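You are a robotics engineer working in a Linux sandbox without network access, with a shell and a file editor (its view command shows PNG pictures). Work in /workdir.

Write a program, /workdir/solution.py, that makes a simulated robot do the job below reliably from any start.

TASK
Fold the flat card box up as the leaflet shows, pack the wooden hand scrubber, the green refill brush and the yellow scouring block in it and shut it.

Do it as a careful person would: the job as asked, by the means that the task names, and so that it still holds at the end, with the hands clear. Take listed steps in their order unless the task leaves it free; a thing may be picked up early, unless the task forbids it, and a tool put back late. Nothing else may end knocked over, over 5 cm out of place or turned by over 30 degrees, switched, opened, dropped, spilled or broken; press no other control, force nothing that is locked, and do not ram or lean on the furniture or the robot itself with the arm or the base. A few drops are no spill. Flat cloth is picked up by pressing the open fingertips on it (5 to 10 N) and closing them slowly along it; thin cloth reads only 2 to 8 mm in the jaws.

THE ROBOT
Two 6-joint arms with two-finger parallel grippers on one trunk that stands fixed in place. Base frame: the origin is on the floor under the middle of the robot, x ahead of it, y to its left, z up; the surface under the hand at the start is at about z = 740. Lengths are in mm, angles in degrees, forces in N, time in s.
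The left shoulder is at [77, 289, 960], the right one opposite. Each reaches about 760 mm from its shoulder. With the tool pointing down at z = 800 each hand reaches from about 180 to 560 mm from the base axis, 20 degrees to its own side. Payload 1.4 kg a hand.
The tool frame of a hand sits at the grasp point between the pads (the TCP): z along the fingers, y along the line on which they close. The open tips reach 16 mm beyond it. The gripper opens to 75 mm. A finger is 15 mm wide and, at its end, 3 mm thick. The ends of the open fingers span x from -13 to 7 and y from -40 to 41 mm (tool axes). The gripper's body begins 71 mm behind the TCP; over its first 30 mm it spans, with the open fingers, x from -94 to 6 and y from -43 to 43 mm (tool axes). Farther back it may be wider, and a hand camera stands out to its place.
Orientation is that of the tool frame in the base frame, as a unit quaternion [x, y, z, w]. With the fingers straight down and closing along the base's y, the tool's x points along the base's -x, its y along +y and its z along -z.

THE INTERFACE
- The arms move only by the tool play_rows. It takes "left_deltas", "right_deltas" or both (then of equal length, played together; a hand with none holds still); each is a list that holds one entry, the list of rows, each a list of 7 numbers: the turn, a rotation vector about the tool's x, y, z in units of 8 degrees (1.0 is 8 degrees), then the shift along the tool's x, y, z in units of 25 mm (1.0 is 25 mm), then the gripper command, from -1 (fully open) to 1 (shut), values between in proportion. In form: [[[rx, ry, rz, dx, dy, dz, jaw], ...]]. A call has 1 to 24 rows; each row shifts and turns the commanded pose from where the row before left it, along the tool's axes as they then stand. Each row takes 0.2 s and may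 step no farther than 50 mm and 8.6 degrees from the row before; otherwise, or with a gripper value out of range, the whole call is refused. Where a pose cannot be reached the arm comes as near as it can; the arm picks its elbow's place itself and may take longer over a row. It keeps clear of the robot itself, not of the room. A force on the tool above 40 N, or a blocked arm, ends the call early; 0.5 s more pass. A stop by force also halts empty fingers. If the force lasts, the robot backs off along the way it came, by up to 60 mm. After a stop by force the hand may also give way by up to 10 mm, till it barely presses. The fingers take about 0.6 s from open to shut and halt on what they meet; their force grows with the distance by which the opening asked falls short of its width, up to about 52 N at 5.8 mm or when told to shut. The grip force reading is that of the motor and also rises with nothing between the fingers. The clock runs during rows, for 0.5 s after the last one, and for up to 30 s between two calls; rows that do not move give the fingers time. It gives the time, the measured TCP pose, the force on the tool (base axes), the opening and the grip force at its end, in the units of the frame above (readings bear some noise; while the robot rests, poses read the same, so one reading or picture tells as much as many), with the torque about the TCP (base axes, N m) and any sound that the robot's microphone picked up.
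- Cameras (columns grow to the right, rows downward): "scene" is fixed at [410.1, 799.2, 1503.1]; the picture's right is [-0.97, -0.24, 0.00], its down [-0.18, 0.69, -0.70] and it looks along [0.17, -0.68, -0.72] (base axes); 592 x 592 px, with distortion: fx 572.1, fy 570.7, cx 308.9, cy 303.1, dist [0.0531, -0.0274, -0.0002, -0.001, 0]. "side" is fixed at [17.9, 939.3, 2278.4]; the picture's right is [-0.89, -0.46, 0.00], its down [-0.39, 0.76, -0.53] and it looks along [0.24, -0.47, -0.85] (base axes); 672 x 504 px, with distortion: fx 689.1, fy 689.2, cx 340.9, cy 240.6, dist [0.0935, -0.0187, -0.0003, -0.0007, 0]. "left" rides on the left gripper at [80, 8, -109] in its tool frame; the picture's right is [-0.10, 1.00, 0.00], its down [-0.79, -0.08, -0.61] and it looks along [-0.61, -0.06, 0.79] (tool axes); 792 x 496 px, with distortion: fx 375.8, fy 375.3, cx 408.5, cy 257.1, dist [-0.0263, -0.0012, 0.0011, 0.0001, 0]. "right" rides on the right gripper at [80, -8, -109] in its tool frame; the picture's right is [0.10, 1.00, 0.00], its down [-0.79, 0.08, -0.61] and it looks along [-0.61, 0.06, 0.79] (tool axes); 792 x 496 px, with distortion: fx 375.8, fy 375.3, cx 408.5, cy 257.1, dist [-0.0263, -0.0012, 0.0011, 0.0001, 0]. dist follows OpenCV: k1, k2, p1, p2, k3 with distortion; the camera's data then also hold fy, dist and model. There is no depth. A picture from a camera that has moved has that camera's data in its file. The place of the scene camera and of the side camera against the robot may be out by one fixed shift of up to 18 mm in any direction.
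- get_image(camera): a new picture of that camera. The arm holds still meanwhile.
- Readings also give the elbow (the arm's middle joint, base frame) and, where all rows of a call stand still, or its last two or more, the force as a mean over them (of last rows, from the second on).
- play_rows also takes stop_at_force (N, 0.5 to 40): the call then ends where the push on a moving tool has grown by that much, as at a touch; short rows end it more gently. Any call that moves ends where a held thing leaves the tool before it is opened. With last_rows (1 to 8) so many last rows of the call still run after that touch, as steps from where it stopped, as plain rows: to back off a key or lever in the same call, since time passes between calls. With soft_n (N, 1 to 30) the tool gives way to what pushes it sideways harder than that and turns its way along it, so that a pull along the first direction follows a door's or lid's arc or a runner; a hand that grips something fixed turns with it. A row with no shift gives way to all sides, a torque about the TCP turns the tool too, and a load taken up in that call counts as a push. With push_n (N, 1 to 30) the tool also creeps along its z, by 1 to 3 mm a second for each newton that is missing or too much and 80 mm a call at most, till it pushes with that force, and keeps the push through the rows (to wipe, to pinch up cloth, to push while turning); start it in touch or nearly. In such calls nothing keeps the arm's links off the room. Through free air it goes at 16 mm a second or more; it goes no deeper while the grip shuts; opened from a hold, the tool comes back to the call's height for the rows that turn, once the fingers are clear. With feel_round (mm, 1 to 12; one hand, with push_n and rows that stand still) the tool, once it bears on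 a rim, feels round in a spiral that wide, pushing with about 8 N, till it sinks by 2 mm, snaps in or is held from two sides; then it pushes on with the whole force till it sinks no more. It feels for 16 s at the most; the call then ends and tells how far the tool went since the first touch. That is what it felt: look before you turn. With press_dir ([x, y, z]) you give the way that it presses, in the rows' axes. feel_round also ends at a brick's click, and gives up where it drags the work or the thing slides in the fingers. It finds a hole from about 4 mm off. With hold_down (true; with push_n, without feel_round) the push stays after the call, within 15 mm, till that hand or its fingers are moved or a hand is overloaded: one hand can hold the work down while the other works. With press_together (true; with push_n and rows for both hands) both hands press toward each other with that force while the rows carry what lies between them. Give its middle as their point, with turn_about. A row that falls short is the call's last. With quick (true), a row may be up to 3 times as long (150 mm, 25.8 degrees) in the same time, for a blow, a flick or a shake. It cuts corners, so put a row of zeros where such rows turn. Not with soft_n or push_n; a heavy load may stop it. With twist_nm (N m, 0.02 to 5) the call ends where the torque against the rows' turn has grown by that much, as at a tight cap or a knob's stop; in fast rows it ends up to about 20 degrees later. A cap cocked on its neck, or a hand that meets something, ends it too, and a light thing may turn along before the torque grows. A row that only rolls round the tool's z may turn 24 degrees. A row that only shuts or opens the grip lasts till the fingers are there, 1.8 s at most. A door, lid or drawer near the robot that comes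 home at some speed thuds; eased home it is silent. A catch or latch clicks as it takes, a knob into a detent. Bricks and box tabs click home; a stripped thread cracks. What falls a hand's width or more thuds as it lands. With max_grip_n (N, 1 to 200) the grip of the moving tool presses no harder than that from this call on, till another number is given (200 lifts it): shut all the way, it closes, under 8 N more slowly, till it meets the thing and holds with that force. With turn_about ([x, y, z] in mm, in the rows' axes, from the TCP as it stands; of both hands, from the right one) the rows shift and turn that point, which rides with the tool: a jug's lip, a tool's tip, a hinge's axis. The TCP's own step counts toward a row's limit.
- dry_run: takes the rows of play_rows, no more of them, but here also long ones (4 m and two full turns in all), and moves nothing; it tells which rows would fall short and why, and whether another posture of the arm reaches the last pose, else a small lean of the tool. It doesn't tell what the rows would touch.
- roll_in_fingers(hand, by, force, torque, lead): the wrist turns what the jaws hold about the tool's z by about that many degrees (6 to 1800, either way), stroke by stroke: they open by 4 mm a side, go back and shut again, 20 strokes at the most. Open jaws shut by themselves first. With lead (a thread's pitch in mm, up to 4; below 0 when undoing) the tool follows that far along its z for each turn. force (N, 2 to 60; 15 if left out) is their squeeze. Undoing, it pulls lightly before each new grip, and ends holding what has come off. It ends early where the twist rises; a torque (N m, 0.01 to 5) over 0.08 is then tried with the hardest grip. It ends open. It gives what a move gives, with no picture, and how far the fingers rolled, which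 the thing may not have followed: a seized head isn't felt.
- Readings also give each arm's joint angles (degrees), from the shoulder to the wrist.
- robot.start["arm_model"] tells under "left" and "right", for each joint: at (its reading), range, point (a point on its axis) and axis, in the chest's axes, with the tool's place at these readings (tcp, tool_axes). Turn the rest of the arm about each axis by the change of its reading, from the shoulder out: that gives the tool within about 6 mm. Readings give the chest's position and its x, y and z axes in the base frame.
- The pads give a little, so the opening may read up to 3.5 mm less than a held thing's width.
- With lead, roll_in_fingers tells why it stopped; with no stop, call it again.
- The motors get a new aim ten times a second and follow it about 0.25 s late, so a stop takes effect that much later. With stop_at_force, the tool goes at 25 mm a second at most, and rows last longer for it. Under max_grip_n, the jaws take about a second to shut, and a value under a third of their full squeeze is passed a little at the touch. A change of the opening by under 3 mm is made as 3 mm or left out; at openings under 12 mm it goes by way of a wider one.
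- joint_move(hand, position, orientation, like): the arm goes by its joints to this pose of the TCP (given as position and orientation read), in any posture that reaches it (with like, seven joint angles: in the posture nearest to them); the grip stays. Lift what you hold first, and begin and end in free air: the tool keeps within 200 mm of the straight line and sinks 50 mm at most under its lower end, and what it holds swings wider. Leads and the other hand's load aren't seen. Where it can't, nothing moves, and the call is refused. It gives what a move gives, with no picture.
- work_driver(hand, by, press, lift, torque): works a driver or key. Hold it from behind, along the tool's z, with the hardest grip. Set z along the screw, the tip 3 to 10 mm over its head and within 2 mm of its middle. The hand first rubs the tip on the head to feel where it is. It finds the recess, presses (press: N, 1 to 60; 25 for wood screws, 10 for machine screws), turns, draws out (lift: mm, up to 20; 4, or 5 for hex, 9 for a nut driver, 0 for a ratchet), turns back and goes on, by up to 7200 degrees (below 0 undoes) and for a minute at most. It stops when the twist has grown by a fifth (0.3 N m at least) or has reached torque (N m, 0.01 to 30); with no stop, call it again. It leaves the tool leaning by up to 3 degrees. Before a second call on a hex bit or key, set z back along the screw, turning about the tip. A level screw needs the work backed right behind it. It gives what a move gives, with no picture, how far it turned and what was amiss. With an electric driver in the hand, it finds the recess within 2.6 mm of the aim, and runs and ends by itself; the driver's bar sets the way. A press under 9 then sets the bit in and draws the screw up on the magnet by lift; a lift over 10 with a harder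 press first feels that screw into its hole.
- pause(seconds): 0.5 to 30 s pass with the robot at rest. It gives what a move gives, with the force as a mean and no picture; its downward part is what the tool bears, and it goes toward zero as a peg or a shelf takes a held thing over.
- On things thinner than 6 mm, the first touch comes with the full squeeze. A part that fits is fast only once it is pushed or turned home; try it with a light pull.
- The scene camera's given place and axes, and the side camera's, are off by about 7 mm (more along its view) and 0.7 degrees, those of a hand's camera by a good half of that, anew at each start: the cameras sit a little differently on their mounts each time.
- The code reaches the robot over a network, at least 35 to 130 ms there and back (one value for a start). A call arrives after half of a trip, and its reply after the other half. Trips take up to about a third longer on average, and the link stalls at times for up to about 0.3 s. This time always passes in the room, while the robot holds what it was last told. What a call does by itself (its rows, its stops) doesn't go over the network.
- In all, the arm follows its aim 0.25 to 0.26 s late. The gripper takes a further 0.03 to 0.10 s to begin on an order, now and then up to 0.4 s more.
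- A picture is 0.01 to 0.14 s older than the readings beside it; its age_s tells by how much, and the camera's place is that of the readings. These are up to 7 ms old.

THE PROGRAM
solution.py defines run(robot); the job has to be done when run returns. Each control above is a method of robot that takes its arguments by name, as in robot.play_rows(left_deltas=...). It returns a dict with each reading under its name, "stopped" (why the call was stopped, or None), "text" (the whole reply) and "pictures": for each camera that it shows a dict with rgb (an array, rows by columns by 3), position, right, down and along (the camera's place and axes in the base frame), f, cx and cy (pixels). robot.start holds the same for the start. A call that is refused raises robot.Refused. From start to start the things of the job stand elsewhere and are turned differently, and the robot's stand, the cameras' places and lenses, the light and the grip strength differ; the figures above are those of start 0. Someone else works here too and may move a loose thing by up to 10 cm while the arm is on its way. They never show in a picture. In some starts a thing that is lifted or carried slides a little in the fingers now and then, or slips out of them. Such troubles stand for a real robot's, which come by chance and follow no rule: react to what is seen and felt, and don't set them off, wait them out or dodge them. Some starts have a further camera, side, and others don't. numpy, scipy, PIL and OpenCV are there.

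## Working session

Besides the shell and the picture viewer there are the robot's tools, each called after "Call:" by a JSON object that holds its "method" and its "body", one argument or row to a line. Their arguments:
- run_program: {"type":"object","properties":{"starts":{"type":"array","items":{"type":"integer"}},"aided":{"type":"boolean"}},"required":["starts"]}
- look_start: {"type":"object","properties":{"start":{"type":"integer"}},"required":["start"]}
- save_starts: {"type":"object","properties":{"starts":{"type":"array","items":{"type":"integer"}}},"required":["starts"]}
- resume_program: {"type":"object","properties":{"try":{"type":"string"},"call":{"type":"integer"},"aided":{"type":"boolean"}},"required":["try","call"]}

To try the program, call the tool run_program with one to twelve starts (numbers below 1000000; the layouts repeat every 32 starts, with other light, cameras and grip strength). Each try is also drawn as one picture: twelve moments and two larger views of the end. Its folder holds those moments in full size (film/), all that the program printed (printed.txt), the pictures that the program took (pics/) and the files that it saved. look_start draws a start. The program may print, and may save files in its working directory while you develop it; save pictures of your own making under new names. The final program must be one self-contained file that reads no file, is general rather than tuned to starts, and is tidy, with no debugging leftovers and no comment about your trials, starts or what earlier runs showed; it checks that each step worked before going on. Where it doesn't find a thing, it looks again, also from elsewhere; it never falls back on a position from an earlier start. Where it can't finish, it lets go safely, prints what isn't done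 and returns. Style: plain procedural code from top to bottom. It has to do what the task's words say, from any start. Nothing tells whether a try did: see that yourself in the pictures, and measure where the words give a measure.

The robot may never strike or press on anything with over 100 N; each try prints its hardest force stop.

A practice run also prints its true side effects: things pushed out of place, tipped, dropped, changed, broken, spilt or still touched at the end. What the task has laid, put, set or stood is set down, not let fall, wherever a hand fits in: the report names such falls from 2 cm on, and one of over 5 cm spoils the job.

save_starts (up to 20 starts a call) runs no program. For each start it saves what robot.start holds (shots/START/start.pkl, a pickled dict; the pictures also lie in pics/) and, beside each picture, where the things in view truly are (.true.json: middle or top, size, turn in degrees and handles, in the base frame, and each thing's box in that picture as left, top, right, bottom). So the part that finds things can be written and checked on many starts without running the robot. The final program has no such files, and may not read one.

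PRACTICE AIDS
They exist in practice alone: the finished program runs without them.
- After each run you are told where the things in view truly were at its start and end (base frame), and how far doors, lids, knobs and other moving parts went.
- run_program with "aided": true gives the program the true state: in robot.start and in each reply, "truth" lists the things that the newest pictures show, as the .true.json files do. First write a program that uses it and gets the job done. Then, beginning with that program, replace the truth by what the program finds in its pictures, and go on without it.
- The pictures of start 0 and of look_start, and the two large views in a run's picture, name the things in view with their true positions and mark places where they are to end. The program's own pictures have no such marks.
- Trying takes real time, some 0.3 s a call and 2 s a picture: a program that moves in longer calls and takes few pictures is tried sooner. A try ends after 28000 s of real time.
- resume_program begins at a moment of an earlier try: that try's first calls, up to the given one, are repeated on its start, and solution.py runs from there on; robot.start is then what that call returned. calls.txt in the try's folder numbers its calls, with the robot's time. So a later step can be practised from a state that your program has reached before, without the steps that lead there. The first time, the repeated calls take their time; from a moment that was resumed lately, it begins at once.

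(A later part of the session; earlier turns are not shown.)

```bash
cd /workdir/dev; sed -n 1,300p d_fold.py
```

```text
# ---------------------------------------------------------------- planning a stroke, holding the card down

GOOD, POOR = -1., -2.  # values of a plan: good enough as the box lies, and not to be tried


def plan_stroke(h, poses, gaps, boxes, low, high, cost, skip=(), other=None):
    """The best parameters of a stroke. poses(P) gives the tool's pose at each of the box's states."""
    def score(P):
        T = poses(P[:, None])
        q = joints(h, T)
        jumps = np.abs(np.diff(q, axis=1)).max((1, 2)) > 120
        return (merit(q, clearance(h, q, gaps, boxes, other, skip, False), 5).min(1) - cost(P) - 3 * jumps
                + merit(joints(h, backed(T[:, [0, -1]], 50)), 99).min(1) / 2)

    return search(score, low, high)


def swept_balls(h, poses, gap, force=(0, 0, 0)):
    """The room that an arm takes in these poses, and where it is commanded to be to push with this force."""
    q = joints(h, poses).reshape(-1, 6)
    middles, radii = arm_balls(h, np.vstack([q, q + load_for(h, q, force)]), gap)
    return middles.reshape(-1, 3), np.tile(radii, len(middles))


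def off_table(points):
    return np.maximum(S['edge'] + 15 - points[..., 0], 0) / 10


def plan_hold(h, other, boxes, low, high, aim=(0, 0), leeway=(300, 300), height=CARD):
    """A pose over the blank in which the shut fingertips press down, clear of the other arm and of the panels."""
    touched = lying() if height == CARD else FRONT

    def poses(P):
        return shift(vec(P[..., 3], P[..., 4], height)) @ leaning(P) @ shift(-TIP)

    def score(P):
        T = blank_pose() @ poses(P)
        q = joints(h, T)
        every = np.repeat(q[:, None], np.broadcast(*boxes.values()).size, 1)
        tips = np.repeat(apply(T, TIP)[:, None, None], every.shape[1], 1)
        clear = np.minimum(clearance(h, every, 0, boxes, tips=False), box_distance(tips, boxes, touched)[..., 0] - 6).min(1)
        pressed = q + load_for(h, q, -24 * UP)
        strain = np.maximum(np.abs(pressed - q).max(1) / 14 - 1, 0)
        middles, radii = arm_balls(h, np.array([q, pressed]), 0)
        clear = np.minimum(clear, (body_distance(middles) - radii).min((0, 2)) + 5)
        apart = (arm_distance(middles, other) - radii).min((0, 2))
        return (merit(q, np.minimum(clear, apart / 2)) + merit(joints(h, backed(T, 70)), 99) + merit(pressed, 99) / 2
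                - norm(norm(slack(h, q))) / 25 + .25 - strain + np.minimum(apart / 60 - 1, 0) / 3 - off_table(apply(T, TIP))
                - (norm(P[:, :2]) / 100)**2 - norm((P[:, 3:] - aim) / leeway)**2)

    best, value = search(score, (-50, -50, -180, *low), (50, 50, 180, *high))
    return poses(best), value


def hold(h, spot, against=(0, 0, 0), force=20):
    approach(h, blank_pose() @ spot, 70, 0)
    S[h]['holds'] = T = blank_pose() @ spot
    go(h, backed(T, 6), exact=True)
    q = joints(h, T)
    load = load_for(h, q, -force * UP)
    felt = np.linalg.solve(jacobian(h, q, TIP).T, STIFFNESS * (load + np.clip(load, -FRICTION, FRICTION)))[:3]
    go(h, T, step=2, force=-force * min(1, 25 / norm(felt), 14 / np.abs(load).max()) * UP)
    if norm(against):
        follow(h, [q], load=S[h]['load'] + load_for(h, q, against))
    hand, share = S[h], min(1, 28 / norm(S['reply'][h + '_wrist_force']))
    send(h, [hand['q'] + share * (hand['command'] - hand['q'])] * 2)
    show('holds', h)


def let_go(h):
    T = S[h].pop('holds')
    go(h, shift(4 * UP) @ T, step=2)
    go(h, stand_off(h, T, 70))


def ease_off(h, poses, gaps=None):
    follow(h, joints(h, poses), gaps, np.linspace(S[h]['load'], 0, len(poses) + 1)[1:])


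def pusher(name, points, tilt, lean, flip, reach):
    """Poses in which the jaws close across a panel's crease and a fingertip is at the points. The wrist tilts
    outward and leans along the crease; reach is the fingertip's distance outward from the middle of the jaws."""
    out, sign = outward(name), np.where(flip > 0, 1, -1)
    R = rz(atand(out[1], out[0])) @ ry(tilt) @ rx(lean) @ rz(-90 * sign) @ DOWN
    return shift(points) @ R @ shift(-TIP - vec(0, sign * reach, 0))


def outward(name):
    return (blank_pose() @ CREASES[name])[:3, 0]


def bear(h, T, finger, out, push):
    """Sets a fingertip on the table outside its place in pose T and pushes it inward. Gives the table's felt height."""
    go(h, shift(5 * out + 5 * UP) @ T, exact=True)
    q = joints(h, shift(5 * out - 1.5 * UP) @ T)
    follow(h, [q], load=load_for(h, q, -3 * UP, finger))
    felt = shift((apply(true_pose(h), finger) - apply(T, finger)) * UP)
    show('table', h, finger)
    q = joints(h, felt @ T)
    follow(h, [q, q], load=load_for(h, q, -push * out - [[2], [1]] * UP, finger), tail=1)
    show('bears', h, finger)
    return felt


def prying_cost(h, name, P, edge):
    """There must be bare table to start from, and the push must not be lost in the joints' friction."""
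    q, out = joints(h, pusher(name, edge, P[..., 0], P[..., 1], P[..., 2], 37.5)), outward(name)
    return (off_table(edge + 8 * out) + np.maximum(1.5 - room_distance(edge + 15 * out) / 18, 0)
            + np.maximum(norm(out @ slack(h, q)) - 9, 0) / 12)


def more_push():
    """Each new attempt pries harder, till the third."""
    return 1.5 * (S['attempt'] % 3)


def pry(h, name, P, edge, pushes):
    """Raises a flat panel's edge along these points: the outer finger bears on it and takes it along by friction."""
    out, pushes = outward(name), pushes + more_push()
    poses = pusher(name, edge, P[0], P[1], P[2], 37.5)
    finger = TIP + [0, 37.5 * np.sign(out @ poses[0][:3, 1]), 0]
    travel(h, joints(h, shift(5 * out + 35 * UP) @ poses[0]), 75)
    poses = bear(h, poses[0], finger, out, pushes[0]) @ poses
    q = joints(h, np.concatenate([poses[1:], shift(np.outer([0, 10, 20, 30], out)) @ poses[-1]]))
    follow(h, q, load=load_for(h, q, -np.r_[pushes[1:], pushes[-1] / 2, 0, 0, 0][:, None] * out, finger))
    show('pried', h, finger, h)


# ---------------------------------------------------------------- the sides and the lid's wings

FLAPS = {}  # width, middle of the straight edge, room along it, where the other hand may hold
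for hand_name in HANDS:
    near, far = sorted((-55 * SIDE[hand_name], 15 * SIDE[hand_name]))
    FLAPS[hand_name + ' side'] = 53.5, 0, 25, (near, -55), (far, 55)
    FLAPS[hand_name + ' lid wing'] = 45, -212 * SIDE[hand_name], 12, (near, 165), (far, 255)


def side_poses(name, P, a):
    """The parameters: tilt while prying, lean, which finger, place along the crease, tilt while pushing."""
    points = face(name, state({name: a}), FLAPS[name][0] + np.interp(a, [0, 45], [-4, -12.5]), P[..., 3], .5)
    points[..., 2] = np.maximum(points[..., 2], TABLE + 1.5)
    return pusher(name, points, P[..., 4], P[..., 1], P[..., 2], 17)


def first_angle(name):
    """Where the finger starts behind a panel: on the table, unless the panel stands well up."""
    return S['box'][name] - 22 if S['box'][name] > 35 else 0


def plan_side(h, name, goal):
    width, middle, room, *holding = FLAPS[name]
    a = np.array([0, 40, first_angle(name), 90, goal])
    used = np.arange(2 if a[2] else 0, 5)

    def poses(P):
        edge = face(name, state({name: a[:2]}), width, P[..., 3])
        prying = pusher(name, edge, P[..., 0], P[..., 1], P[..., 2], 37.5)
        return np.concatenate([prying, side_poses(name, P, a[2:])], -3)[..., used, :, :]

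    def cost(P):
        prying = prying_cost(h, name, P, face(name, state({name: 0}), width, P[:, 3]))
        return (((P - [8, 0, 0, middle, 38]) / [30, 50, 99, 100, 50])**2).sum(1) + prying * (not a[2])

    P, value = plan_stroke(h, poses, np.where(used < 2, 75, 34), state({name: a[used]}), (6, -15, -1, middle - room, 25),
                           (16, 15, 1, middle + room, 45), cost)
    out = outward(name)
    work = swept_balls(h, poses(P)[-2:], 34, -5 * out - 6 * UP)
    if not a[2]:
        work = join(work, swept_balls(h, poses(P)[:2], 75, -12 * out))
    aim, leeway = (0, P[3] * PANELS[name][1][0]), (300, 300 if a[2] else 100)
    spot, held = plan_hold(OTHER[h], work, state({name: a[2:]}), *holding, aim, leeway) if value > POOR else (None, 0)
    return value + held, h, P, spot


def pushed_angle(name, T, gap):
    """The angle to which the fingertips, at pose T, push a panel from its outer face; gap's sign picks the finger."""
    X = apply(inv(hinge(name)) @ T, [(x, gap / 2 + y * np.sign(gap), 15.5) for x in (-4.2, 6.8) for y in (0, 2.4)])
    return ((atand(X[:, 2], X[:, 0]) + 90) % 360 - 90 + atand(CARD / 2, norm(X[:, ::2]))).max()


def fold_side(name, goal, h, P, spot):
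    """Gets a finger under the panel and pushes it over to the goal, from where it springs back."""
    finger, out, aim, felt = TIP + [0, 17 * np.sign(P[2]), 0], outward(name), first_angle(name), np.eye(4)
    hold(OTHER[h], spot, (3 + more_push()) * out)
    approach(h, side_poses(name, P, aim), 55, 34)
    ears = [ear for ear in EARS if PANELS[ear][0] == name and S['box'][ear] < 5]
    S['unsure'] = [([name], ANGLES)] + [(ears, np.arange(-36, 1, 4))] * bool(ears)
    if S['box'][name] < 6:
        pry(h, name, P, face(name, state({name: np.linspace(0, 44, 8)}), FLAPS[name][0], P[3]), np.full(8, 10.))
    if aim:
        go(h, side_poses(name, P, aim), exact=True)
    else:
        start = shift(4 * out) @ side_poses(name, P, 0)
        travel(h, joints(h, shift(15 * out + 25 * UP) @ start), 34)
        felt = bear(h, start, finger, out, 5)
    force = 3
    for _ in range(16):
        aim = pushed_angle(name, inv(felt) @ true_pose(h), 2 * finger[1])
        debug(' [%.0f %.1fN r%.0f]' % (aim, force, norm(apply(inv(hinge(name)) @ inv(felt) @ true_pose(h), finger)[::2])), end='')
        if aim > goal - 2:
            break
        a = aim + min(goal - aim, 18) * np.array([1, 2, 3]) / 3
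        ways = plane(name, state({name: a + np.interp(a, [0, 45], [40, 0])}))[:, :3, 2]
        force = push(h, felt @ side_poses(name, P, a), ways, force, most=12 if goal > 100 else 5, point=finger)
    show('over', h, finger, h)
    ease_off(h, side_poses(name, P, np.linspace(aim, min(aim, 90) - 20, 9)))
    set_gap(h, 60)
    back_off(h, 50)
    S['box'].update({name: max((aim - 18) * 2 / 3, 0), **dict.fromkeys(ears, -14)})
    let_go(OTHER[h])


# ---------------------------------------------------------------- the ears

def ear_poses(name, P, a):
    """The shut fingertips go round low down, but lift the ear over the slots in the base. The parameters are the
    tool's leans and roll, at 0 and at 155."""
    low = apply(inv(CREASES[name]) @ CREASES[PANELS[name][0]], [6, 0, 0])[1]
    points = face(name, state({name: a}), 47, low, 4)
    points[..., 2] = TABLE + np.interp(a, [45, 95, 115, 150], [8.5, 20, 21, 12])
    late = np.clip(np.asarray(a) / 155, 0, 1)[..., None]
    return shift(points) @ leaning(P[..., :3] * (1 - late) + (P[..., 3:] + P[..., :3] * [0, 0, 1]) * late) @ shift(-TIP)


def plan_ear(h, name, goal):
    """The fingers must meet the ear at its lower edge: higher up they would push the side over instead."""
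    a = np.array([-30, 0, 30, 55, 110, goal - 5])
    planes = plane(name, state({name: a, PANELS[name][0]: 88}))
    x0, x1, thick = finger_section(-29)
    corners = [(x, y, -29) for x in (x0, x1) for y in (-thick, thick)]

    def cost(P):
        spare = -apply(inv(planes) @ ear_poses(name, P[:, None], a), corners)[..., 2].max(2)
        return np.maximum([4, 11, 10, 5, -8, -2] - spare, 0).max(1) / 10 + ((P / [120, 120, 999, 90, 90, 400])**2).sum(1)

    P, value = plan_stroke(h, lambda P: ear_poses(name, P, a), 0, None, (-45, -45, -180, -40, -40, -120),
                           (45, 45, 180, 40, 40, 120), cost, [name])
    work = swept_balls(h, ear_poses(name, P, a), 0, 4 * planes[:, :3, 2])
    spot, held = plan_hold(OTHER[h], work, state({name: a[1::2]}), (-70, -120), (70, 160)) if value > POOR else (None, 0)
    return value + held, h, P, spot


def fold_ear(name, goal, h, P, spot):
    a = np.linspace(S['box'][name] - 20, goal, 31)
    hold(OTHER[h], spot)
    approach(h, ear_poses(name, P, a[0]), 60, 0)
    S['unsure'] = [([PANELS[name][0]], ANGLES[14:25]), ([name], np.arange(-32, 113, 4))]
    path, ways, force = ear_poses(name, P, a), plane(name, state({name: a + 10}))[:, :3, 2], 0
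    go(h, path[0], exact=True)
    for i in range(1, 31, 5):
        force = push(h, path[i:i + 5], ways[i:i + 5], force, most=6)
        debug(' [%.0f %.1fN]' % (a[i + 4], force), end='')
    show('over', h, TIP, h)
    ease_off(h, ear_poses(name, P, np.linspace(goal, 60, 14)))
    back_off(h, 60)
    S['box'][name] = 85
    let_go(OTHER[h])


# ---------------------------------------------------------------- the front wall

ROLL = np.array([  # angles of the three panels, fingertip from the inner wall's crease, tilt, opening
    (0, 0, 0, 42, 44, 0), (10, 13, 13, 38, 44, 0), (8, 29, 29, 16, 44, 0), (45, 23, 22, 12, 42, 0),
    (90, 30, 10, 14, 40, 36), (90, 48, 17, 22, 40, 46), (90, 68, 27, 23, 38, 41), (90, 86, 37, 20, 32, 31),
    (90, 98, 47, 17, 22, 21), (90, 98, 62, 21, 12, 17), (90, 98, 54, 38, 0, 27)], float)
FRONT = ('front wall', 'wall top', 'inner wall')
SEATED = dict(zip(FRONT, (90, 84, 96)))
FRONT_STATES = np.array([(wall, *top) for wall in range(0, 61, 10) for top in (
    (0, 0), (10, 0), (20, 2), (30, 3), (42, 4), (56, 4), (70, 4), (84, 6), (52, 18), (57, 35), (57, 51), (45, 66))]
                        + [(90, 70, 108), (90, 84, 96)])


def roll_state(k):
    *angles, radius, tilt, gap = [np.interp(k, np.arange(len(ROLL)), column) for column in ROLL.T]
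    return state(dict(zip(FRONT, angles))), radius, tilt, gap


def roll_poses(P, k):
    """The inner finger pushes the inner wall up and over, while the outer one comes to back the front wall.
    It keeps near the inner wall's crease, or that would take all the bend and leave the tabs too high.
    The parameters: tilt while prying, lean, which finger, place along the crease."""
    box, radius, tilt, gap = roll_state(k)
    points = face('inner wall', box, radius, P[..., 3], 1.5)
    points[..., 2] = np.maximum(points[..., 2], TABLE + 4)
    return pusher('front wall', points, tilt, P[..., 1], P[..., 2], -gap / 2)


def plan_front(h, name, _):
    k = np.array([0, 0, 2, 3, 5, 7, 10])
    flat = state(dict.fromkeys(FRONT, np.zeros(1)))

    def poses(P):
        edge = face(name, flat, 110.7, P[..., 3])
        return np.concatenate([pusher(name, edge, P[..., 0], P[..., 1], P[..., 2], 37.5), roll_poses(P, k[1:])], -3)

    def cost(P):
        return (((P - [8, 0, 0, 0]) / [30, 40, 99, 60])**2).sum(1) + prying_cost(h, name, P, face(name, flat, 110.7, P[:, 3]))
```

```bash
cd /workdir/dev; sed -n 301,600p d_fold.py
```

```text
    P, value = plan_stroke(h, poses, [75, *ROLL[k[1:], 5]], roll_state(k)[0], (6, -12, -1, -18), (16, 12, 1, 18), cost, FRONT)
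    work = swept_balls(h, poses(P), 50, -5 * outward(name) - 2 * UP)
    spot, held = plan_hold(OTHER[h], work, roll_state(k[1::2])[0], (-70, 0), (70, 55), (0, 15)) if value > POOR else (None, 0)
    return value + held, h, P, spot


def fold_front(name, _, h, P, spot):
    """Raises the front wall, rolls the inner wall over it and seats the tabs. A wall that has sprung back half rolled
    is stood up again by the outer finger."""
    out, begin = outward(name), 6 * (S['box'][name] > 30 and S['box']['wall top'] + S['box']['inner wall'] > 75)
    start = shift(40 * out + 7 * UP if begin else 15 * out) @ roll_poses(P, begin)
    hold(OTHER[h], spot, (1 + more_push()) * out)
    approach(h, start, 70, ROLL[begin, 5])
    S['unsure'] = [(FRONT, FRONT_STATES)]
    if face('inner wall', S['box'], 50.7)[2] < TABLE + 9 and not begin:
        a = np.linspace(0, 22, 13)
        pry(h, name, P, face('inner wall', state(dict.fromkeys(FRONT, a)), 50.7, P[3]), np.interp(a, [2, 10], [10, 8]))
        go(h, stand_off(h, start, 50), gap=0)
    go(h, start, exact=True)
    go(h, roll_poses(P, begin), step=5)
    force = 2
    for k in range(begin, len(ROLL) - 1):
        steps = k + np.arange(1, 7) / 6
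        poses, gaps = roll_poses(P, steps), roll_state(steps)[3]
        if k < 4:
            servo(h, poses, gaps, most=9)
        else:
            # The wall is only just kept upright: pressed inward, it would swing the ears into the inner wall's way.
            inward = -np.outer(np.interp(steps, [4, 6, 8], [3, .5, 3.5]), out)
            force = push(h, poses, np.tile(-UP, (6, 1)), min(force, 5) if k == 9 else force, gaps, 17, beside=inward)
            for _ in range(2):
                if (true_pose(h) - poses[-1])[2, 3] > 4 and force < 17:
                    force = push(h, poses[-1:], -UP[None], force, most=17, beside=inward[-1:])
        show('k%d %.0fN gap %.0f' % (k + 1, force, opening(h)), h, TIP, h if k in ROLL_SHOWS else None)
    seat_tabs(h, pusher(name, face(name, state({name: 90}), 11, P[3], -5), 0, P[1], P[2], 0))
    let_go(OTHER[h])


def unload(h):
    follow(h, joints(h, true_pose(h)[None]))


def strip(h, foot, grip):
    """Squeezes the two walls together at their foot, then draws the inner one down in a light grip."""
    q = joints(h, foot)
    for gap in (27, 21, 27):
        above = (true_pose(h) - foot)[2, 3]
        if above > 6:
            follow(h, [q] * 3, [gap], load_for(h, q, -min(above / 2, 9) * UP))
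            show('down %d' % gap, h)
    unload(h)
    set_gap(h, 0)
    show('squeezed gap %.1f' % opening(h), h, TIP, h)
    if opening(h) < 5:
        raise Setback('the inner wall is not between the fingers')
    set_gap(h, 0, grip)
    q = joints(h, true_pose(h))
    for force in (10, 16, 22):
        if S['clicks'] < 2:
            follow(h, [q] * 3, load=load_for(h, q, -force * UP))
            show('strip %d gap %.1f grip %.0f' % (force, opening(h), S['reply'][h + '_gripper_force']), h, TIP, h)


def seat_tabs(h, foot):
    """Strips the inner wall down till its tabs are heard to click into their slots."""
    for grip in (10, 14, 7, 12):
        try:
            strip(h, foot, grip)
        except Setback as setback:
            print(setback)
        unload(h)
        if S['clicks'] >= 2:
            S['box'].update(SEATED, **dict.fromkeys(SIDES, 90))
            S.update(seated=True, unsure=[], loose=set())
        if S['seated'] or opening(h) < 5:
            break
        set_gap(h, 16)
        go(h, shift(3 * UP) @ foot, step=5, exact=True)
    set_gap(h, 30)
    back_off(h, 65)


# ---------------------------------------------------------------- moving a panel, or the box, in a pinch

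def pinch_poses(name, boxes, P):
    """The fingers on both faces of a panel. The parameters: the tips' distance from its crease, their place along
    the crease, the tool's lean along it, and which way round the hand is."""
    return (plane(name, boxes) @ shift(vec(P[..., 0], P[..., 1], 0)) @ rz(P[..., 2] - 90) @ rx(90)
            @ rz(180 * (P[..., 3] > 0)) @ shift(-TIP))


def plan_pinch(h, name, changes, radius=30, room=45, lean=55):
    boxes = stages(changes, np.r_[0, np.linspace(0, len(changes), 3 * len(changes) + 1)])
    gaps = np.r_[40, np.full(3 * len(changes) + 1, 3)]
    P, value = plan_stroke(h, lambda P: pinch_poses(name, boxes, P), gaps, boxes, (radius, -room, -lean, -1),
                           (radius, room, lean, 1), lambda P: (P[:, 1] / 150)**2 + (P[:, 2] / 120)**2, [name])
    return value, h, name, P


def lead(h, name, P, changes):
    """Pinches a panel, takes it through these changes of the box and lets it go."""
    approach(h, pinch_poses(name, S['box'], P), 55, 40)
    go(h, pinch_poses(name, S['box'], P), exact=True)
    set_gap(h, 0)
    for change in changes:
        ends = pinch_poses(name, stages([change], [0, 1]), P)
        n = int(max(norm((ends[1] - ends[0])[:3, 3]) / 9, norm(turn_of(inv(ends[0]) @ ends[1])) / 3.5)) + 2
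        boxes = stages([change], np.arange(1, n + 1) / n)
        for part in np.array_split(np.arange(n), n // 8 + 1):
            if opening(h) < 1:
                raise Setback(f'the {name} is not between the fingers')
            servo(h, pinch_poses(name, boxes, P)[part], most=6, down=2.5, gain=.6)
            S['box'] = {key: values[part[-1]] for key, values in boxes.items()}
    show('led', h)
    unload(h)
    set_gap(h, 30)
    back_off(h, 55)


def standing_sides():
    return [name for name in SIDES if S['box'][name] > 55]


def plan_carry(changes, hands=HANDS):
    return max((plan_pinch(h, name, changes) for h in hands for name in standing_sides()), key=first)


def carry(changes, h, name, P):
    park(OTHER[h])
    lead(h, name, P, changes)


def plan_upright(h, name, goal):
    return plan_pinch(h, name, [{name: goal}])


def set_upright(name, goal, *how):
    """Folding its ears leaves a side leaning outward."""
    S['unsure'] = [([name], ANGLES[14:25])]
    carry([{name: goal}], *how)


def placed(places):
    return state(dict(zip(PLACE, np.moveaxis(places, -1, 0))))


def route_to(goal):
    """The changes by which the box slides to this place, on a curve that keeps it clear."""
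    start = np.array([S['box'][key] for key in PLACE])
    way = np.r_[goal[:2] - start[:2], wrap(goal[2] - start[2])]

    def places(bulge, n):
        t = np.arange(1, n + 1)[:, None] / n
        return start + t * way + sind(180 * t) * bulge[..., None, :]

    def score(bulge):
        room = np.minimum(box_room(placed(places(bulge, 12))), 18)
        return room.min(1) + room.mean(1) - norm(bulge) / 25

    bulge, _ = search(score, (-120, -120, -30), (120, 160, 30))
    debug('  route', start, goal, bulge, box_room(placed(places(bulge, 12))).round())
    return [dict(zip(PLACE, place)) for place in places(bulge, 4 if norm(bulge) > 15 or abs(way[2]) > 40 else 2)]


def best_place(home, turns, judge, value):
    """The place near home that is judged best, or None if none beats the present one's value."""
    box, best, unit = S['box'], None, np.array([1, 2, .5])
    places = home + np.mgrid[-60:141:20, -60:201:20, -turns:turns + 1:8].reshape(3, -1).T
    places = places[box_room(placed(places)) > 12]
    for _ in range(10):
        if value > GOOD or not len(places):
            break
        place = places[norm((places - home) / unit).argmin()]
        places = places[norm((places - place) / unit) > 30]
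        S['box'] = placed(place)
        judged, S['box'] = judge(), box
        debug('  place', place, round(judged, 2))
        if judged > value + .1:
            best, value = place, judged
    return best


def drag(goal):
    """Presses the open fingertips on the flat blank and slides it, without turning it."""
    way = (goal - blank_pose()[:3, 3]) * [1, 1, 0]
    t = np.linspace(0, 1, int(norm(way) / 30) + 2)[:, None]

    def poses(P):
        return shift(t * way) @ blank_pose() @ shift(vec(P[..., 0], P[..., 1], CARD)) @ rz(P[..., 2]) @ DOWN @ shift(-TIP)

    P, value, h = max([(*plan_stroke(h, poses, 75, None, (-45, -40, -180), (45, 120, 180),
                                     lambda P: (norm(P[:, :2] - [0, 40]) / 150)**2), h) for h in HANDS], key=second)
    debug('  drag', h, way, P, round(value, 2))
    if value < POOR:
        raise Setback('no hand can move the box from where it is')
    park(OTHER[h])
    approach(h, poses(P)[0], 70, 75)
    path, force = poses(P), -12 * UP
    go(h, backed(path[0], 5), exact=True)
    go(h, path[0], step=2, force=force)
    for T in [*path[1:], path[-1]]:
        q = line(h, T, 5)
        follow(h, q, load=load_for(h, q, force))
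        force = force + .1 * (T - true_pose(h))[:3, 3] * [1, 1, 0]
    slid = true_pose(h) - path[0]
    S['box'].update(x=S['box']['x'] + slid[0, 3], y=S['box']['y'] + slid[1, 3])
    go(h, true_pose(h))
    back_off(h, 70)
    look()


def relocate(home, judge, value):
    """Slides the box to where the next stroke can be made: by a side wall, with a new grip where one won't do."""
    if not standing_sides():
        goal = best_place((470, max(S['box']['y'], 130), S['box']['yaw']), 0, judge, value)
        return goal is not None and drag(goal)
    goal = best_place(home, 24, judge, value)
    changes = [] if goal is None else route_to(goal)
    while changes:
        plans = []
        for n in range(len(changes), 0, -1):
            plans.append((*plan_carry(changes[:n]), n))
            if plans[-1][0] > GOOD:
                break
        value, h, name, P, n = max(plans, key=first)
        debug('  carry', h, name, P, n, round(value, 2))
        if value < POOR:
            raise Setback('no hand can move the box from where it is')
        carry(changes[:n], h, name, P)
        changes = changes[n:]
        look()


# ---------------------------------------------------------------- the back wall and the lid's flap

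TIPPING = [{'tip': 92, 'back wall': 92}, {'tip': 38, 'back wall': 38}]
TIPPED = np.array([(tip * a, a) for tip in (0, 1) for a in ANGLES[:15]])  # the tray or the lid may be the one to lie
LID_UNSURE = [([name], ANGLES[:25]) for name in ('back wall', 'lid', 'lid flap')]
CREASING = [{'back wall': 45, 'lid': 25}, {'lid': 58}, {'back wall': 38, 'lid': 15, 'lid flap': 95}]
CREASED = {'back wall': 39, 'lid': 30, 'lid flap': 45}


def plan_tipping(h, *_):
    return plan_carry(TIPPING, [h])


def tip_tray(_, __, *how):
    """Folds the back wall by tipping the tray onto it; the lid stays flat on the table for its wings' sake."""
    S['unsure'] = [(['tip', 'back wall'], TIPPED)]
    carry(TIPPING, *how)


def plan_lowering(h, *_):
    """The tray is laid down only where the lid can be shut."""
    value, *how = plan_carry([{'tip': 0}], [h])
    if value > POOR:
        box, S['box'] = S['box'], state({'tip': 0, **CREASED})
        value, S['box'] = min(value, max(plan_shut(h)[0] for h in HANDS)), box
    return value, *how


def lower_tray(_, __, *how):
    S['unsure'] = [(['tip'], np.array([0, S['box']['tip']]))]
    carry([{'tip': 0}], *how)


def plan_flap(h, name, _):
    value, _, _, P = plan_pinch(h, name, CREASING, 18, 30, 40)
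    boxes = stages(CREASING, np.arange(0, 3.1, .5))
    work = swept_balls(h, pinch_poses(name, boxes, P), 20)
    spot, held = plan_hold(OTHER[h], work, boxes, (-50, -40), (50, 30)) if value > POOR else (None, 0)
    return value + held, h, P, spot


def fold_flap(name, _, h, P, spot):
    """Creases lid and flap only so far that the flap will press on the inner wall and keep the lid shut."""
    hold(OTHER[h], spot)
    S['unsure'] = LID_UNSURE
    lead(h, name, P, CREASING + [{'back wall': 45, 'lid': 25, 'lid flap': 50}])
    S['box'].update(CREASED)
    let_go(OTHER[h])
```

```bash
cd /workdir/dev; cat e_pack.py f_shut.py harness.py; pgrep -f mock2
```

```text
# ---------------------------------------------------------------- packing

def item_poses(name, lies, P):
    """The grasp where the thing lies and where it is to go. The parameters: the tool's lean along the thing and
    across it, and its roll at either place, which for a thing that is not round is one of two."""
    width, _, place, yaw = ITEMS[name]
    rolls = P[..., 2:] if 'brush' in name else 180. * (np.abs(P[..., 2:]) > 90)
    height = 7 + np.abs(P[..., :1]) / 12 + width * np.abs(sind(P[..., 1:2])) / 3
    grasp = shift(height * UP) @ ry(P[..., 0]) @ rx(P[..., 1]) @ DOWN @ shift(-TIP + [0, 0, 3])
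    return lies @ rz(rolls[..., 0]) @ grasp, blank_pose() @ shift([*place, CARD]) @ rz(yaw + rolls[..., 1]) @ grasp


def plan_item(h, name, lies):
    def poses(P):
        take, put = item_poses(name, lies, P)
        return np.concatenate([take, shift(35 * UP) @ take, shift(75 * UP) @ put, put], -3)

    P, value = plan_stroke(h, poses, ITEMS[name][0] + np.array([24, 24, 0, 10]), None, (-45, -12, -180, -180),
                           (45, 12, 180, 180), lambda P: (P[:, 0] / 80)**2 + (P[:, 1] / 20)**2, ['tray'])
    return value, h, P


def shove_poses(name, goal, P):
    """The shut fingertips behind a thing, and where they have pushed it to the goal. The parameters: leans and roll."""
    lies = S[name]
    way = (goal - lies[:3, 3]) / norm(goal - lies[:3, 3])
    half = (ITEMS[name][1] @ lies[:3, :3].T @ way).max()
    behind = half + 12 + np.maximum(P[..., :2] @ way[:2], 0)[..., None] / 4
    points = np.concatenate([lies[:3, 3] - behind * way, goal - (behind - 10) * way], -2)
    return shift(points + 10 * UP) @ leaning(P) @ shift(-TIP)


def plan_shove(h, name, goal):
    P, value = plan_stroke(h, lambda P: shove_poses(name, goal, P), 0, None, (-55, -55, -180), (55, 55, 180),
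                           lambda P: (norm(P[:, :2]) / 90)**2, ['tray'])
    return value, h, P


def shove(name, goal, h, P):
    start, end = shove_poses(name, goal, P[None])
    park(OTHER[h])
    travel(h, joints(h, stand_off(h, shift(25 * UP) @ start, 25)), 0)
    go(h, shift(25 * UP) @ start, exact=True)
    go(h, start, exact=True)
    go(h, end, step=6)
    show('shoved', h, TIP, h)
    go(h, shift(35 * UP) @ between(end, start, .1))


def grips(h, name):
    return abs(opening(h) - ITEMS[name][0]) < 9


def set_down(h, name, T):
    """Lowers the held thing till it bears on something, and lets it go."""
    go(h, shift(6 * UP) @ T, step=10, exact=True)
    go(h, T, step=2, force=-2.5 * UP)
    show('set down, gap %.1f' % opening(h), h)
    if not grips(h, name) or (true_pose(h) - T)[2, 3] > 24:
        go(h, shift(60 * UP) @ T)
        raise Setback(f'the {name} could not be set down')
    go(h, true_pose(h))
    set_gap(h, ITEMS[name][0] + 14)
    go(h, shift(65 * UP) @ T)


def pack(name, _, h, P):
    """Takes a thing into the box; if the box is not ready for it, it goes back where it lay."""
    park(OTHER[h])
    travel(h, joints(h, stand_off(h, item_poses(name, S[name], P)[0], 50)), 75)
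    share, lies = spot_item(take_view(h), name)
    debug('  glance at', name, round(share, 2), share and (lies - S[name])[:2, 3], share and turn_of(lies @ inv(S[name]))[2])
    if share < .4 and S['attempt'] % 3 < 2:
        raise Setback(f'the {name} is no longer where it was')
    if share > .8:
        turned = 0 if 'brush' in name else wrap(2 * turn_of(lies @ inv(S[name]))[2]) / 2
        moved, S[name] = norm((lies - S[name])[:3, 3]), shift((lies - S[name])[:3, 3]) @ S[name] @ rz(turned)
        if moved > 15 or abs(turned) > 12:
            raise Setback(f'the {name} has moved')
    take, put = item_poses(name, S[name], P)
    go(h, shift(25 * UP) @ take, gap=min(ITEMS[name][0] + 28, 75), exact=True)
    go(h, take, exact=True)
    send(h, [S[h]['command']] * 10, [0], max_grip_n=15)
    show('grip %.1f' % opening(h), h)
    if not grips(h, name):
        raise Setback(f'the {name} is not between the fingers')
    try:
        go(h, shift(35 * UP) @ take)
        for T in (shift(70 * UP) @ between(take, put, .3), shift(75 * UP) @ put):
            travel(h, joints(h, T))
            if not grips(h, name):
                S[name] = shift(apply(true_pose(h), TIP) * [1, 1, 0] + TABLE * UP)
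                raise Setback(f'the {name} has slipped from the fingers')
        approach(h, T, 0, None)
        put = item_poses(name, S[name], P)[1]
        go(h, shift(70 * UP) @ put, exact=True)
        set_down(h, name, put)
    except Setback:
        if grips(h, name):
            travel(h, joints(h, shift(35 * UP) @ take))
            set_down(h, name, take)
        raise
    show('packed', h, TIP, h)
    S['packed'][name] = S[name][:3, 3]


def best_grasp(name, lies):
    return max((plan_item(h, name, lies) for h in HANDS), key=first)


def pack_next(name):
    """Packs a thing. One that no hand can take as it lies is first shoved to where a packed one lay."""
    find_item(name)
    value, h, P = best_grasp(name, S[name])
    debug('== pack', name, h, P, round(value, 2))
    x, y, _ = apply(inv(blank_pose()), S[name][:3, 3])
    if abs(x) < 90 and abs(y) < 70 and value < GOOD:
        S['packed'][name] = None
        return
    goals = [goal for goal in S['packed'].values() if goal is not None and 30 < norm(goal - S[name][:3, 3]) < 220]
    for goal in sorted(goals, key=lambda goal: norm(goal - S[name][:3, 3])) * bool(value < GOOD):
        if best_grasp(name, shift(goal - S[name][:3, 3]) @ S[name])[0] > max(value + .3, -1.2):
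            shoving, *how = max((plan_shove(h, name, goal) for h in HANDS), key=first)
            debug('  shove', how, round(shoving, 2))
            if shoving > POOR:
                shove(name, goal, *how)
                S[name] = shift(goal - S[name][:3, 3]) @ S[name]
                return
    if value < POOR:
        raise Setback(f'no hand can take the {name} into the box')
    pack(name, None, h, P)


# ---------------------------------------------------------------- shutting the lid

ASTRIDE = 56  # opening with one fingertip on the lid and one behind the back wall
SHUTTING = [{'back wall': 90, 'lid': 45}, {'lid': 62}, {'lid flap': 80}, {'lid': 64, 'lid flap': 106}, {'lid': 76},
            {'lid': 90, 'lid flap': 90}]


def astride_poses(P, k):
    """The parameters: lean along the crease, which finger, place along the crease."""
    box = stages(SHUTTING, k)
    tilt = np.degrees(np.arccos(np.clip((1 + 50 * sind(box['lid'])) / (ASTRIDE + 1.2), 0, 1)))
    tilt = np.where(np.asarray(k) < 2, np.interp(k, [0, 2], [55, 38]), tilt)
    return pusher('lid', face('lid', box, 50, P[..., 2], .5), tilt, P[..., 0], P[..., 1], -ASTRIDE / 2 - 1.2)


def tuck_poses(P, k):
    """The parameters: lean along the crease, which way round the hand is, place along the crease, tilt."""
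    points = face('lid flap', stages(SHUTTING, k), 28, P[..., 2], np.interp(k, [2, 4], [1, 2.4]))
    return pusher('lid', points, P[..., 3], P[..., 0], P[..., 1], 0)


def plan_shut(h, *_):
    """This hand lowers the lid; the other one backs the front wall and then tucks the flap in."""
    k, late = np.array([0, 1, 2, 5.]), np.array([2, 3, 4, 5.])
    P, value = plan_stroke(h, lambda P: astride_poses(P, k), ASTRIDE, stages(SHUTTING, k), (-20, -1, -15), (20, 1, 15),
                           lambda P: (P[:, 0] / 40)**2 + (P[:, 2] / 60)**2)
    if value < POOR:
        return value, h
    work = swept_balls(h, astride_poses(P, k), ASTRIDE, -8 * outward('lid') - 5 * UP)
    Q, tuck = plan_stroke(OTHER[h], lambda Q: tuck_poses(Q, late), 0, stages(SHUTTING, late), (-30, -1, -15, -50),
                          (30, 1, 15, -20), lambda Q: (((Q - [0, 0, 0, -30]) / 60)**2).sum(1), other=work)
    spot, held = plan_hold(OTHER[h], work, stages(SHUTTING, [0, 1, 1.5, 2]), (-10, -86), (10, -86), (0, -86), height=0)
    return value + tuck + held / 2, h, P, Q, spot


def press_lid(h, P, finger, ks, force, most):
    for k in ks:
        force = push(h, astride_poses(P, k), plane('lid', stages(SHUTTING, k))[:, :3, 2], force, most=most, point=finger)
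        debug(' [k%.1f %.1fN]' % (k[-1], force), end='')
    show('lid', h, finger, OTHER[h])


def tuck_flap(h, P, Q, finger):
    """The other hand bends the flap in and takes the lid down with it, while this one backs the box."""
    g, out, start = OTHER[h], outward('lid'), tuck_poses(Q, 2)
    travel(g, joints(g, stand_off(g, start, 50)), 0)
    go(g, backed(start, 5), exact=True)
    force, (backing, _) = 0, split_load(h, S[h]['q'], S[h]['load'], finger)
    for k in np.linspace(2, 5, 37)[1:].reshape(-1, 3):
        slid = shift(out * (out @ (apply(true_pose(h), finger) - apply(astride_poses(P, k[0]), finger))))
        ways = -plane('lid', stages(SHUTTING, k))[:, :3, 0]
        before, force = force, push(g, slid @ tuck_poses(Q, k), ways, force, most=11)
        path = joints(h, astride_poses(P, k))
        backing = backing - (force - before) * (ways[-1] @ out) * out
        follow(h, path, load=load_for(h, path, backing, finger), tail=1)
        give = np.radians(jacobian(h, path[-1], finger)[:3] @ load_for(h, path[-1], np.eye(3), finger).T)
        backing = backing + .5 * np.linalg.solve(give, lag(h, path[-1], finger))
        show('k%.2f %.1fN back %s' % (k[-1], force, blank_pose()[:3, :3].T @ backing), g, TIP, g if k[-1] in (3, 4, 5) else None)


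def shut_lid(_, __, h, P, Q, spot):
    g, out = OTHER[h], outward('lid')
    finger = TIP - [0, (ASTRIDE / 2 + 1.2) * np.sign(P[1]), 0]
    hold(g, spot, force=14)
    behind = shift(-15 * plane('lid')[:3, 2])
    approach(h, behind @ astride_poses(P, 0), 40, ASTRIDE)
    S['unsure'] = LID_UNSURE
    go(h, behind @ astride_poses(P, 0), exact=True)
    go(h, astride_poses(P, 0), step=5)
    press_lid(h, P, finger, np.linspace(0, 2, 25)[1:].reshape(-1, 4), 1, 9)
    let_go(g)
    tuck_flap(h, P, Q, finger)
    path = joints(h, astride_poses(P, np.array([5.1, 5.2])))
    follow(h, path, load=load_for(h, path, -5 * UP - 2 * out, finger))
    go(g, shift(10 * UP - 10 * out) @ true_pose(g), step=4)
    go(g, shift(70 * UP) @ true_pose(g))
    press_lid(h, P, finger, np.linspace(5.2, 6, 9)[1:].reshape(-1, 2), 5, 12)
    back_off(h, 50)
    S['box'].update({'back wall': 89, 'lid': 91, 'lid flap': 88})

import os, pickle, time, builtins
np.set_printoptions(suppress=True, linewidth=200, precision=1)
ROLL_SHOWS = (1, 5, 7, 9)
MOCK = os.getcwd() == '/tmp/mock'; T0 = time.time(); TRUTH = {}; COUNT = [0]
def debug(*a, **k):
    if MOCK: return builtins.print(*a, **k)
    with open('log.txt', 'a') as f: builtins.print(*a, **k, file=f)
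def print(*a): debug('PRINT', *a)
def debug_reply():
    r = S['reply']
    if r.get('heard') or r['stopped'] or 'out of reach' in r['text']:
        debug('  ODD', r.get('heard'), r['stopped'], [l[:150] for l in r['text'].split('\n') if 'out of reach' in l])
        if 'thud' in str(r.get('heard')) or r['stopped'] and 'held thing' not in r['stopped']:
            import traceback
            debug('     ', [f.name for f in traceback.extract_stack()[-7:-2]], *[(np.delete(r[h + '_joint angles'], 2), r[h + '_wrist_force']) for h in HANDS])
def take_picture(camera):
    g = S['robot'].get_image(camera=camera); listen(g)
    if TRUTH.get('t') != S['reply']['t']: TRUTH.clear()
    TRUTH.update({t['name']: t for t in g.get('truth', [])}, t=S['reply']['t'])
    return g['pictures'][camera]
def saved(): return {k: v for k, v in S.items() if k not in ('robot', 'reply')}
def checkpoint(name):
    r = S['robot'].pause(seconds=.5); read(r)
def debug_resume(robot):
    import glob, re
    runs = [d for d in glob.glob('/workdir/runs/%s*' % RESUME[0]) if MOCK and d.endswith(RESUME[0]) or not MOCK and os.path.exists(d + '/log.txt') and any(abs(float(t) - robot.start['t']) < .3 for t in re.findall('CHECKPOINT %d (\\S+)' % RESUME[1], open(d + '/log.txt').read()))]
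    S.update(pickle.load(open('%s/ck_%d.pkl' % (runs[0], RESUME[1]), 'rb'))); S['robot'] = robot; S.setdefault('attempt', 0)
    if MOCK: robot.mock_sync(S)
    read(robot.start)
    return RESUME[1]
SHORT = {'left side':'LS','right side':'RS','left front ear':'LF','right front ear':'RF','left back ear':'LB','right back ear':'RB','front wall':'FW','wall top':'WT','inner wall':'IW','back wall':'BW','lid':'LID','lid flap':'FL','left lid wing':'LW','right lid wing':'RW'}
def true_box(T, box):
    now = {n: T['flat card box ' + n]['now'] for n in SHORT if 'flat card box ' + n in T}
    seen = {n: T[k]['centre'] for n in PANELS for k in ['flat card box' + (' ' + n) * (n != 'base')] if k in T}
    if len(seen) < 3: return None, now
    K = PLACE + ('tip',) * bool(box['tip']); x0 = np.array([box[k] for k in K], float)
    def f(x):
        Ps = panel_poses({**box, **now, **dict(zip(K, x))})
        return np.concatenate([apply(Ps[n], [*(np.min(PANELS[n][3], 0) + np.max(PANELS[n][3], 0)) / 2, 1.5]) - c for n, c in seen.items()] + [(x - x0) * .01])
    return dict(zip(K, least_squares(f, x0, loss='soft_l1').x)), now
def debug_box(tag, box, angles=True):
    p, now = true_box(TRUTH, box)
    o = '  #%d %s at %.0f %.0f %.0f' % (COUNT[0], tag, *[box[k] for k in PLACE])
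    if p: o += ' err %s' % np.array([box[k] - p[k] for k in p])
    if angles: o += ' ' + ' '.join('%s=%.0f' % (SHORT[n], box[n]) + ('(%.0f)' % now[n] if n in now and abs(now[n] - box[n]) > 2.5 else '') for n in SHORT if abs(box[n]) > .5 or abs(now.get(n, 0)) > 2.5)
    debug(o)
def debug_tight(h, clear, wanted):
    if (clear - wanted).min() < -8: debug('TRAVEL tight', h, clear[::2].round())
_start_up = start_up
def start_up(robot):
    n = debug_resume(robot) if RESUME else _start_up(robot) or checkpoint('0') or 0
    STEPS[:] = [(name, lambda step=step, i=i: (step(), checkpoint(str(i + 1)))) for i, (name, step) in enumerate(STEPS)][n:STOP]
def debug_views(views, worked):
    COUNT[0] += 1
    if MOCK: return
    V = [dict({k: x for k, x in v.items() if k not in ('rgb', 'light', 'warm', 'tone', 'open')}, png=cv2.imencode('.png', v['rgb'])[1]) for v in views]
    pickle.dump(dict(S={k: v for k, v in saved().items() if k != 'clutter'}, views=V, worked=worked, truth=dict(TRUTH)), open('v%03d.pkl' % COUNT[0], 'wb'))
def show(tag, h=None, tip=TIP, cam=None):
    o = '    ' + tag
    if cam and SHOWS and not MOCK:
        pic = take_picture(cam); COUNT[0] += 1
        cv2.imwrite('s%03d_%s.png' % (COUNT[0], tag.split()[0]), pic['rgb'][..., ::-1])
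        p, now = true_box(TRUTH, S['box'])
        if p: o += ' err %s' % np.array([S['box'][k] - p[k] for k in p])
        o += ' ' + ' '.join('%s=%.0f' % (SHORT[n], v) for n, v in now.items() if abs(v - S['box'][n]) > 2.5)
        if h and tag[0] == 'k' and 'inner wall' in now and not S['seated']:
            X = apply(inv(plane('inner wall', state(now))) @ true_pose(h), [TIP + [0, s * opening(h) / 2, 0] for s in (1, -1)])
            o += ' r,off %s' % X[X[:, 2].argmin() if opening(h) < 3 else np.abs(X[:, 2]).argmin(), ::2]
    if h: o += ' tip %s F %s' % (apply(inv(blank_pose()) @ true_pose(h), tip).round(1), (blank_pose()[:3, :3].T @ np.array(S['reply'][h + '_wrist_force'])).round(0))
    debug(o)
15422
15486
15487
15586
15587
```

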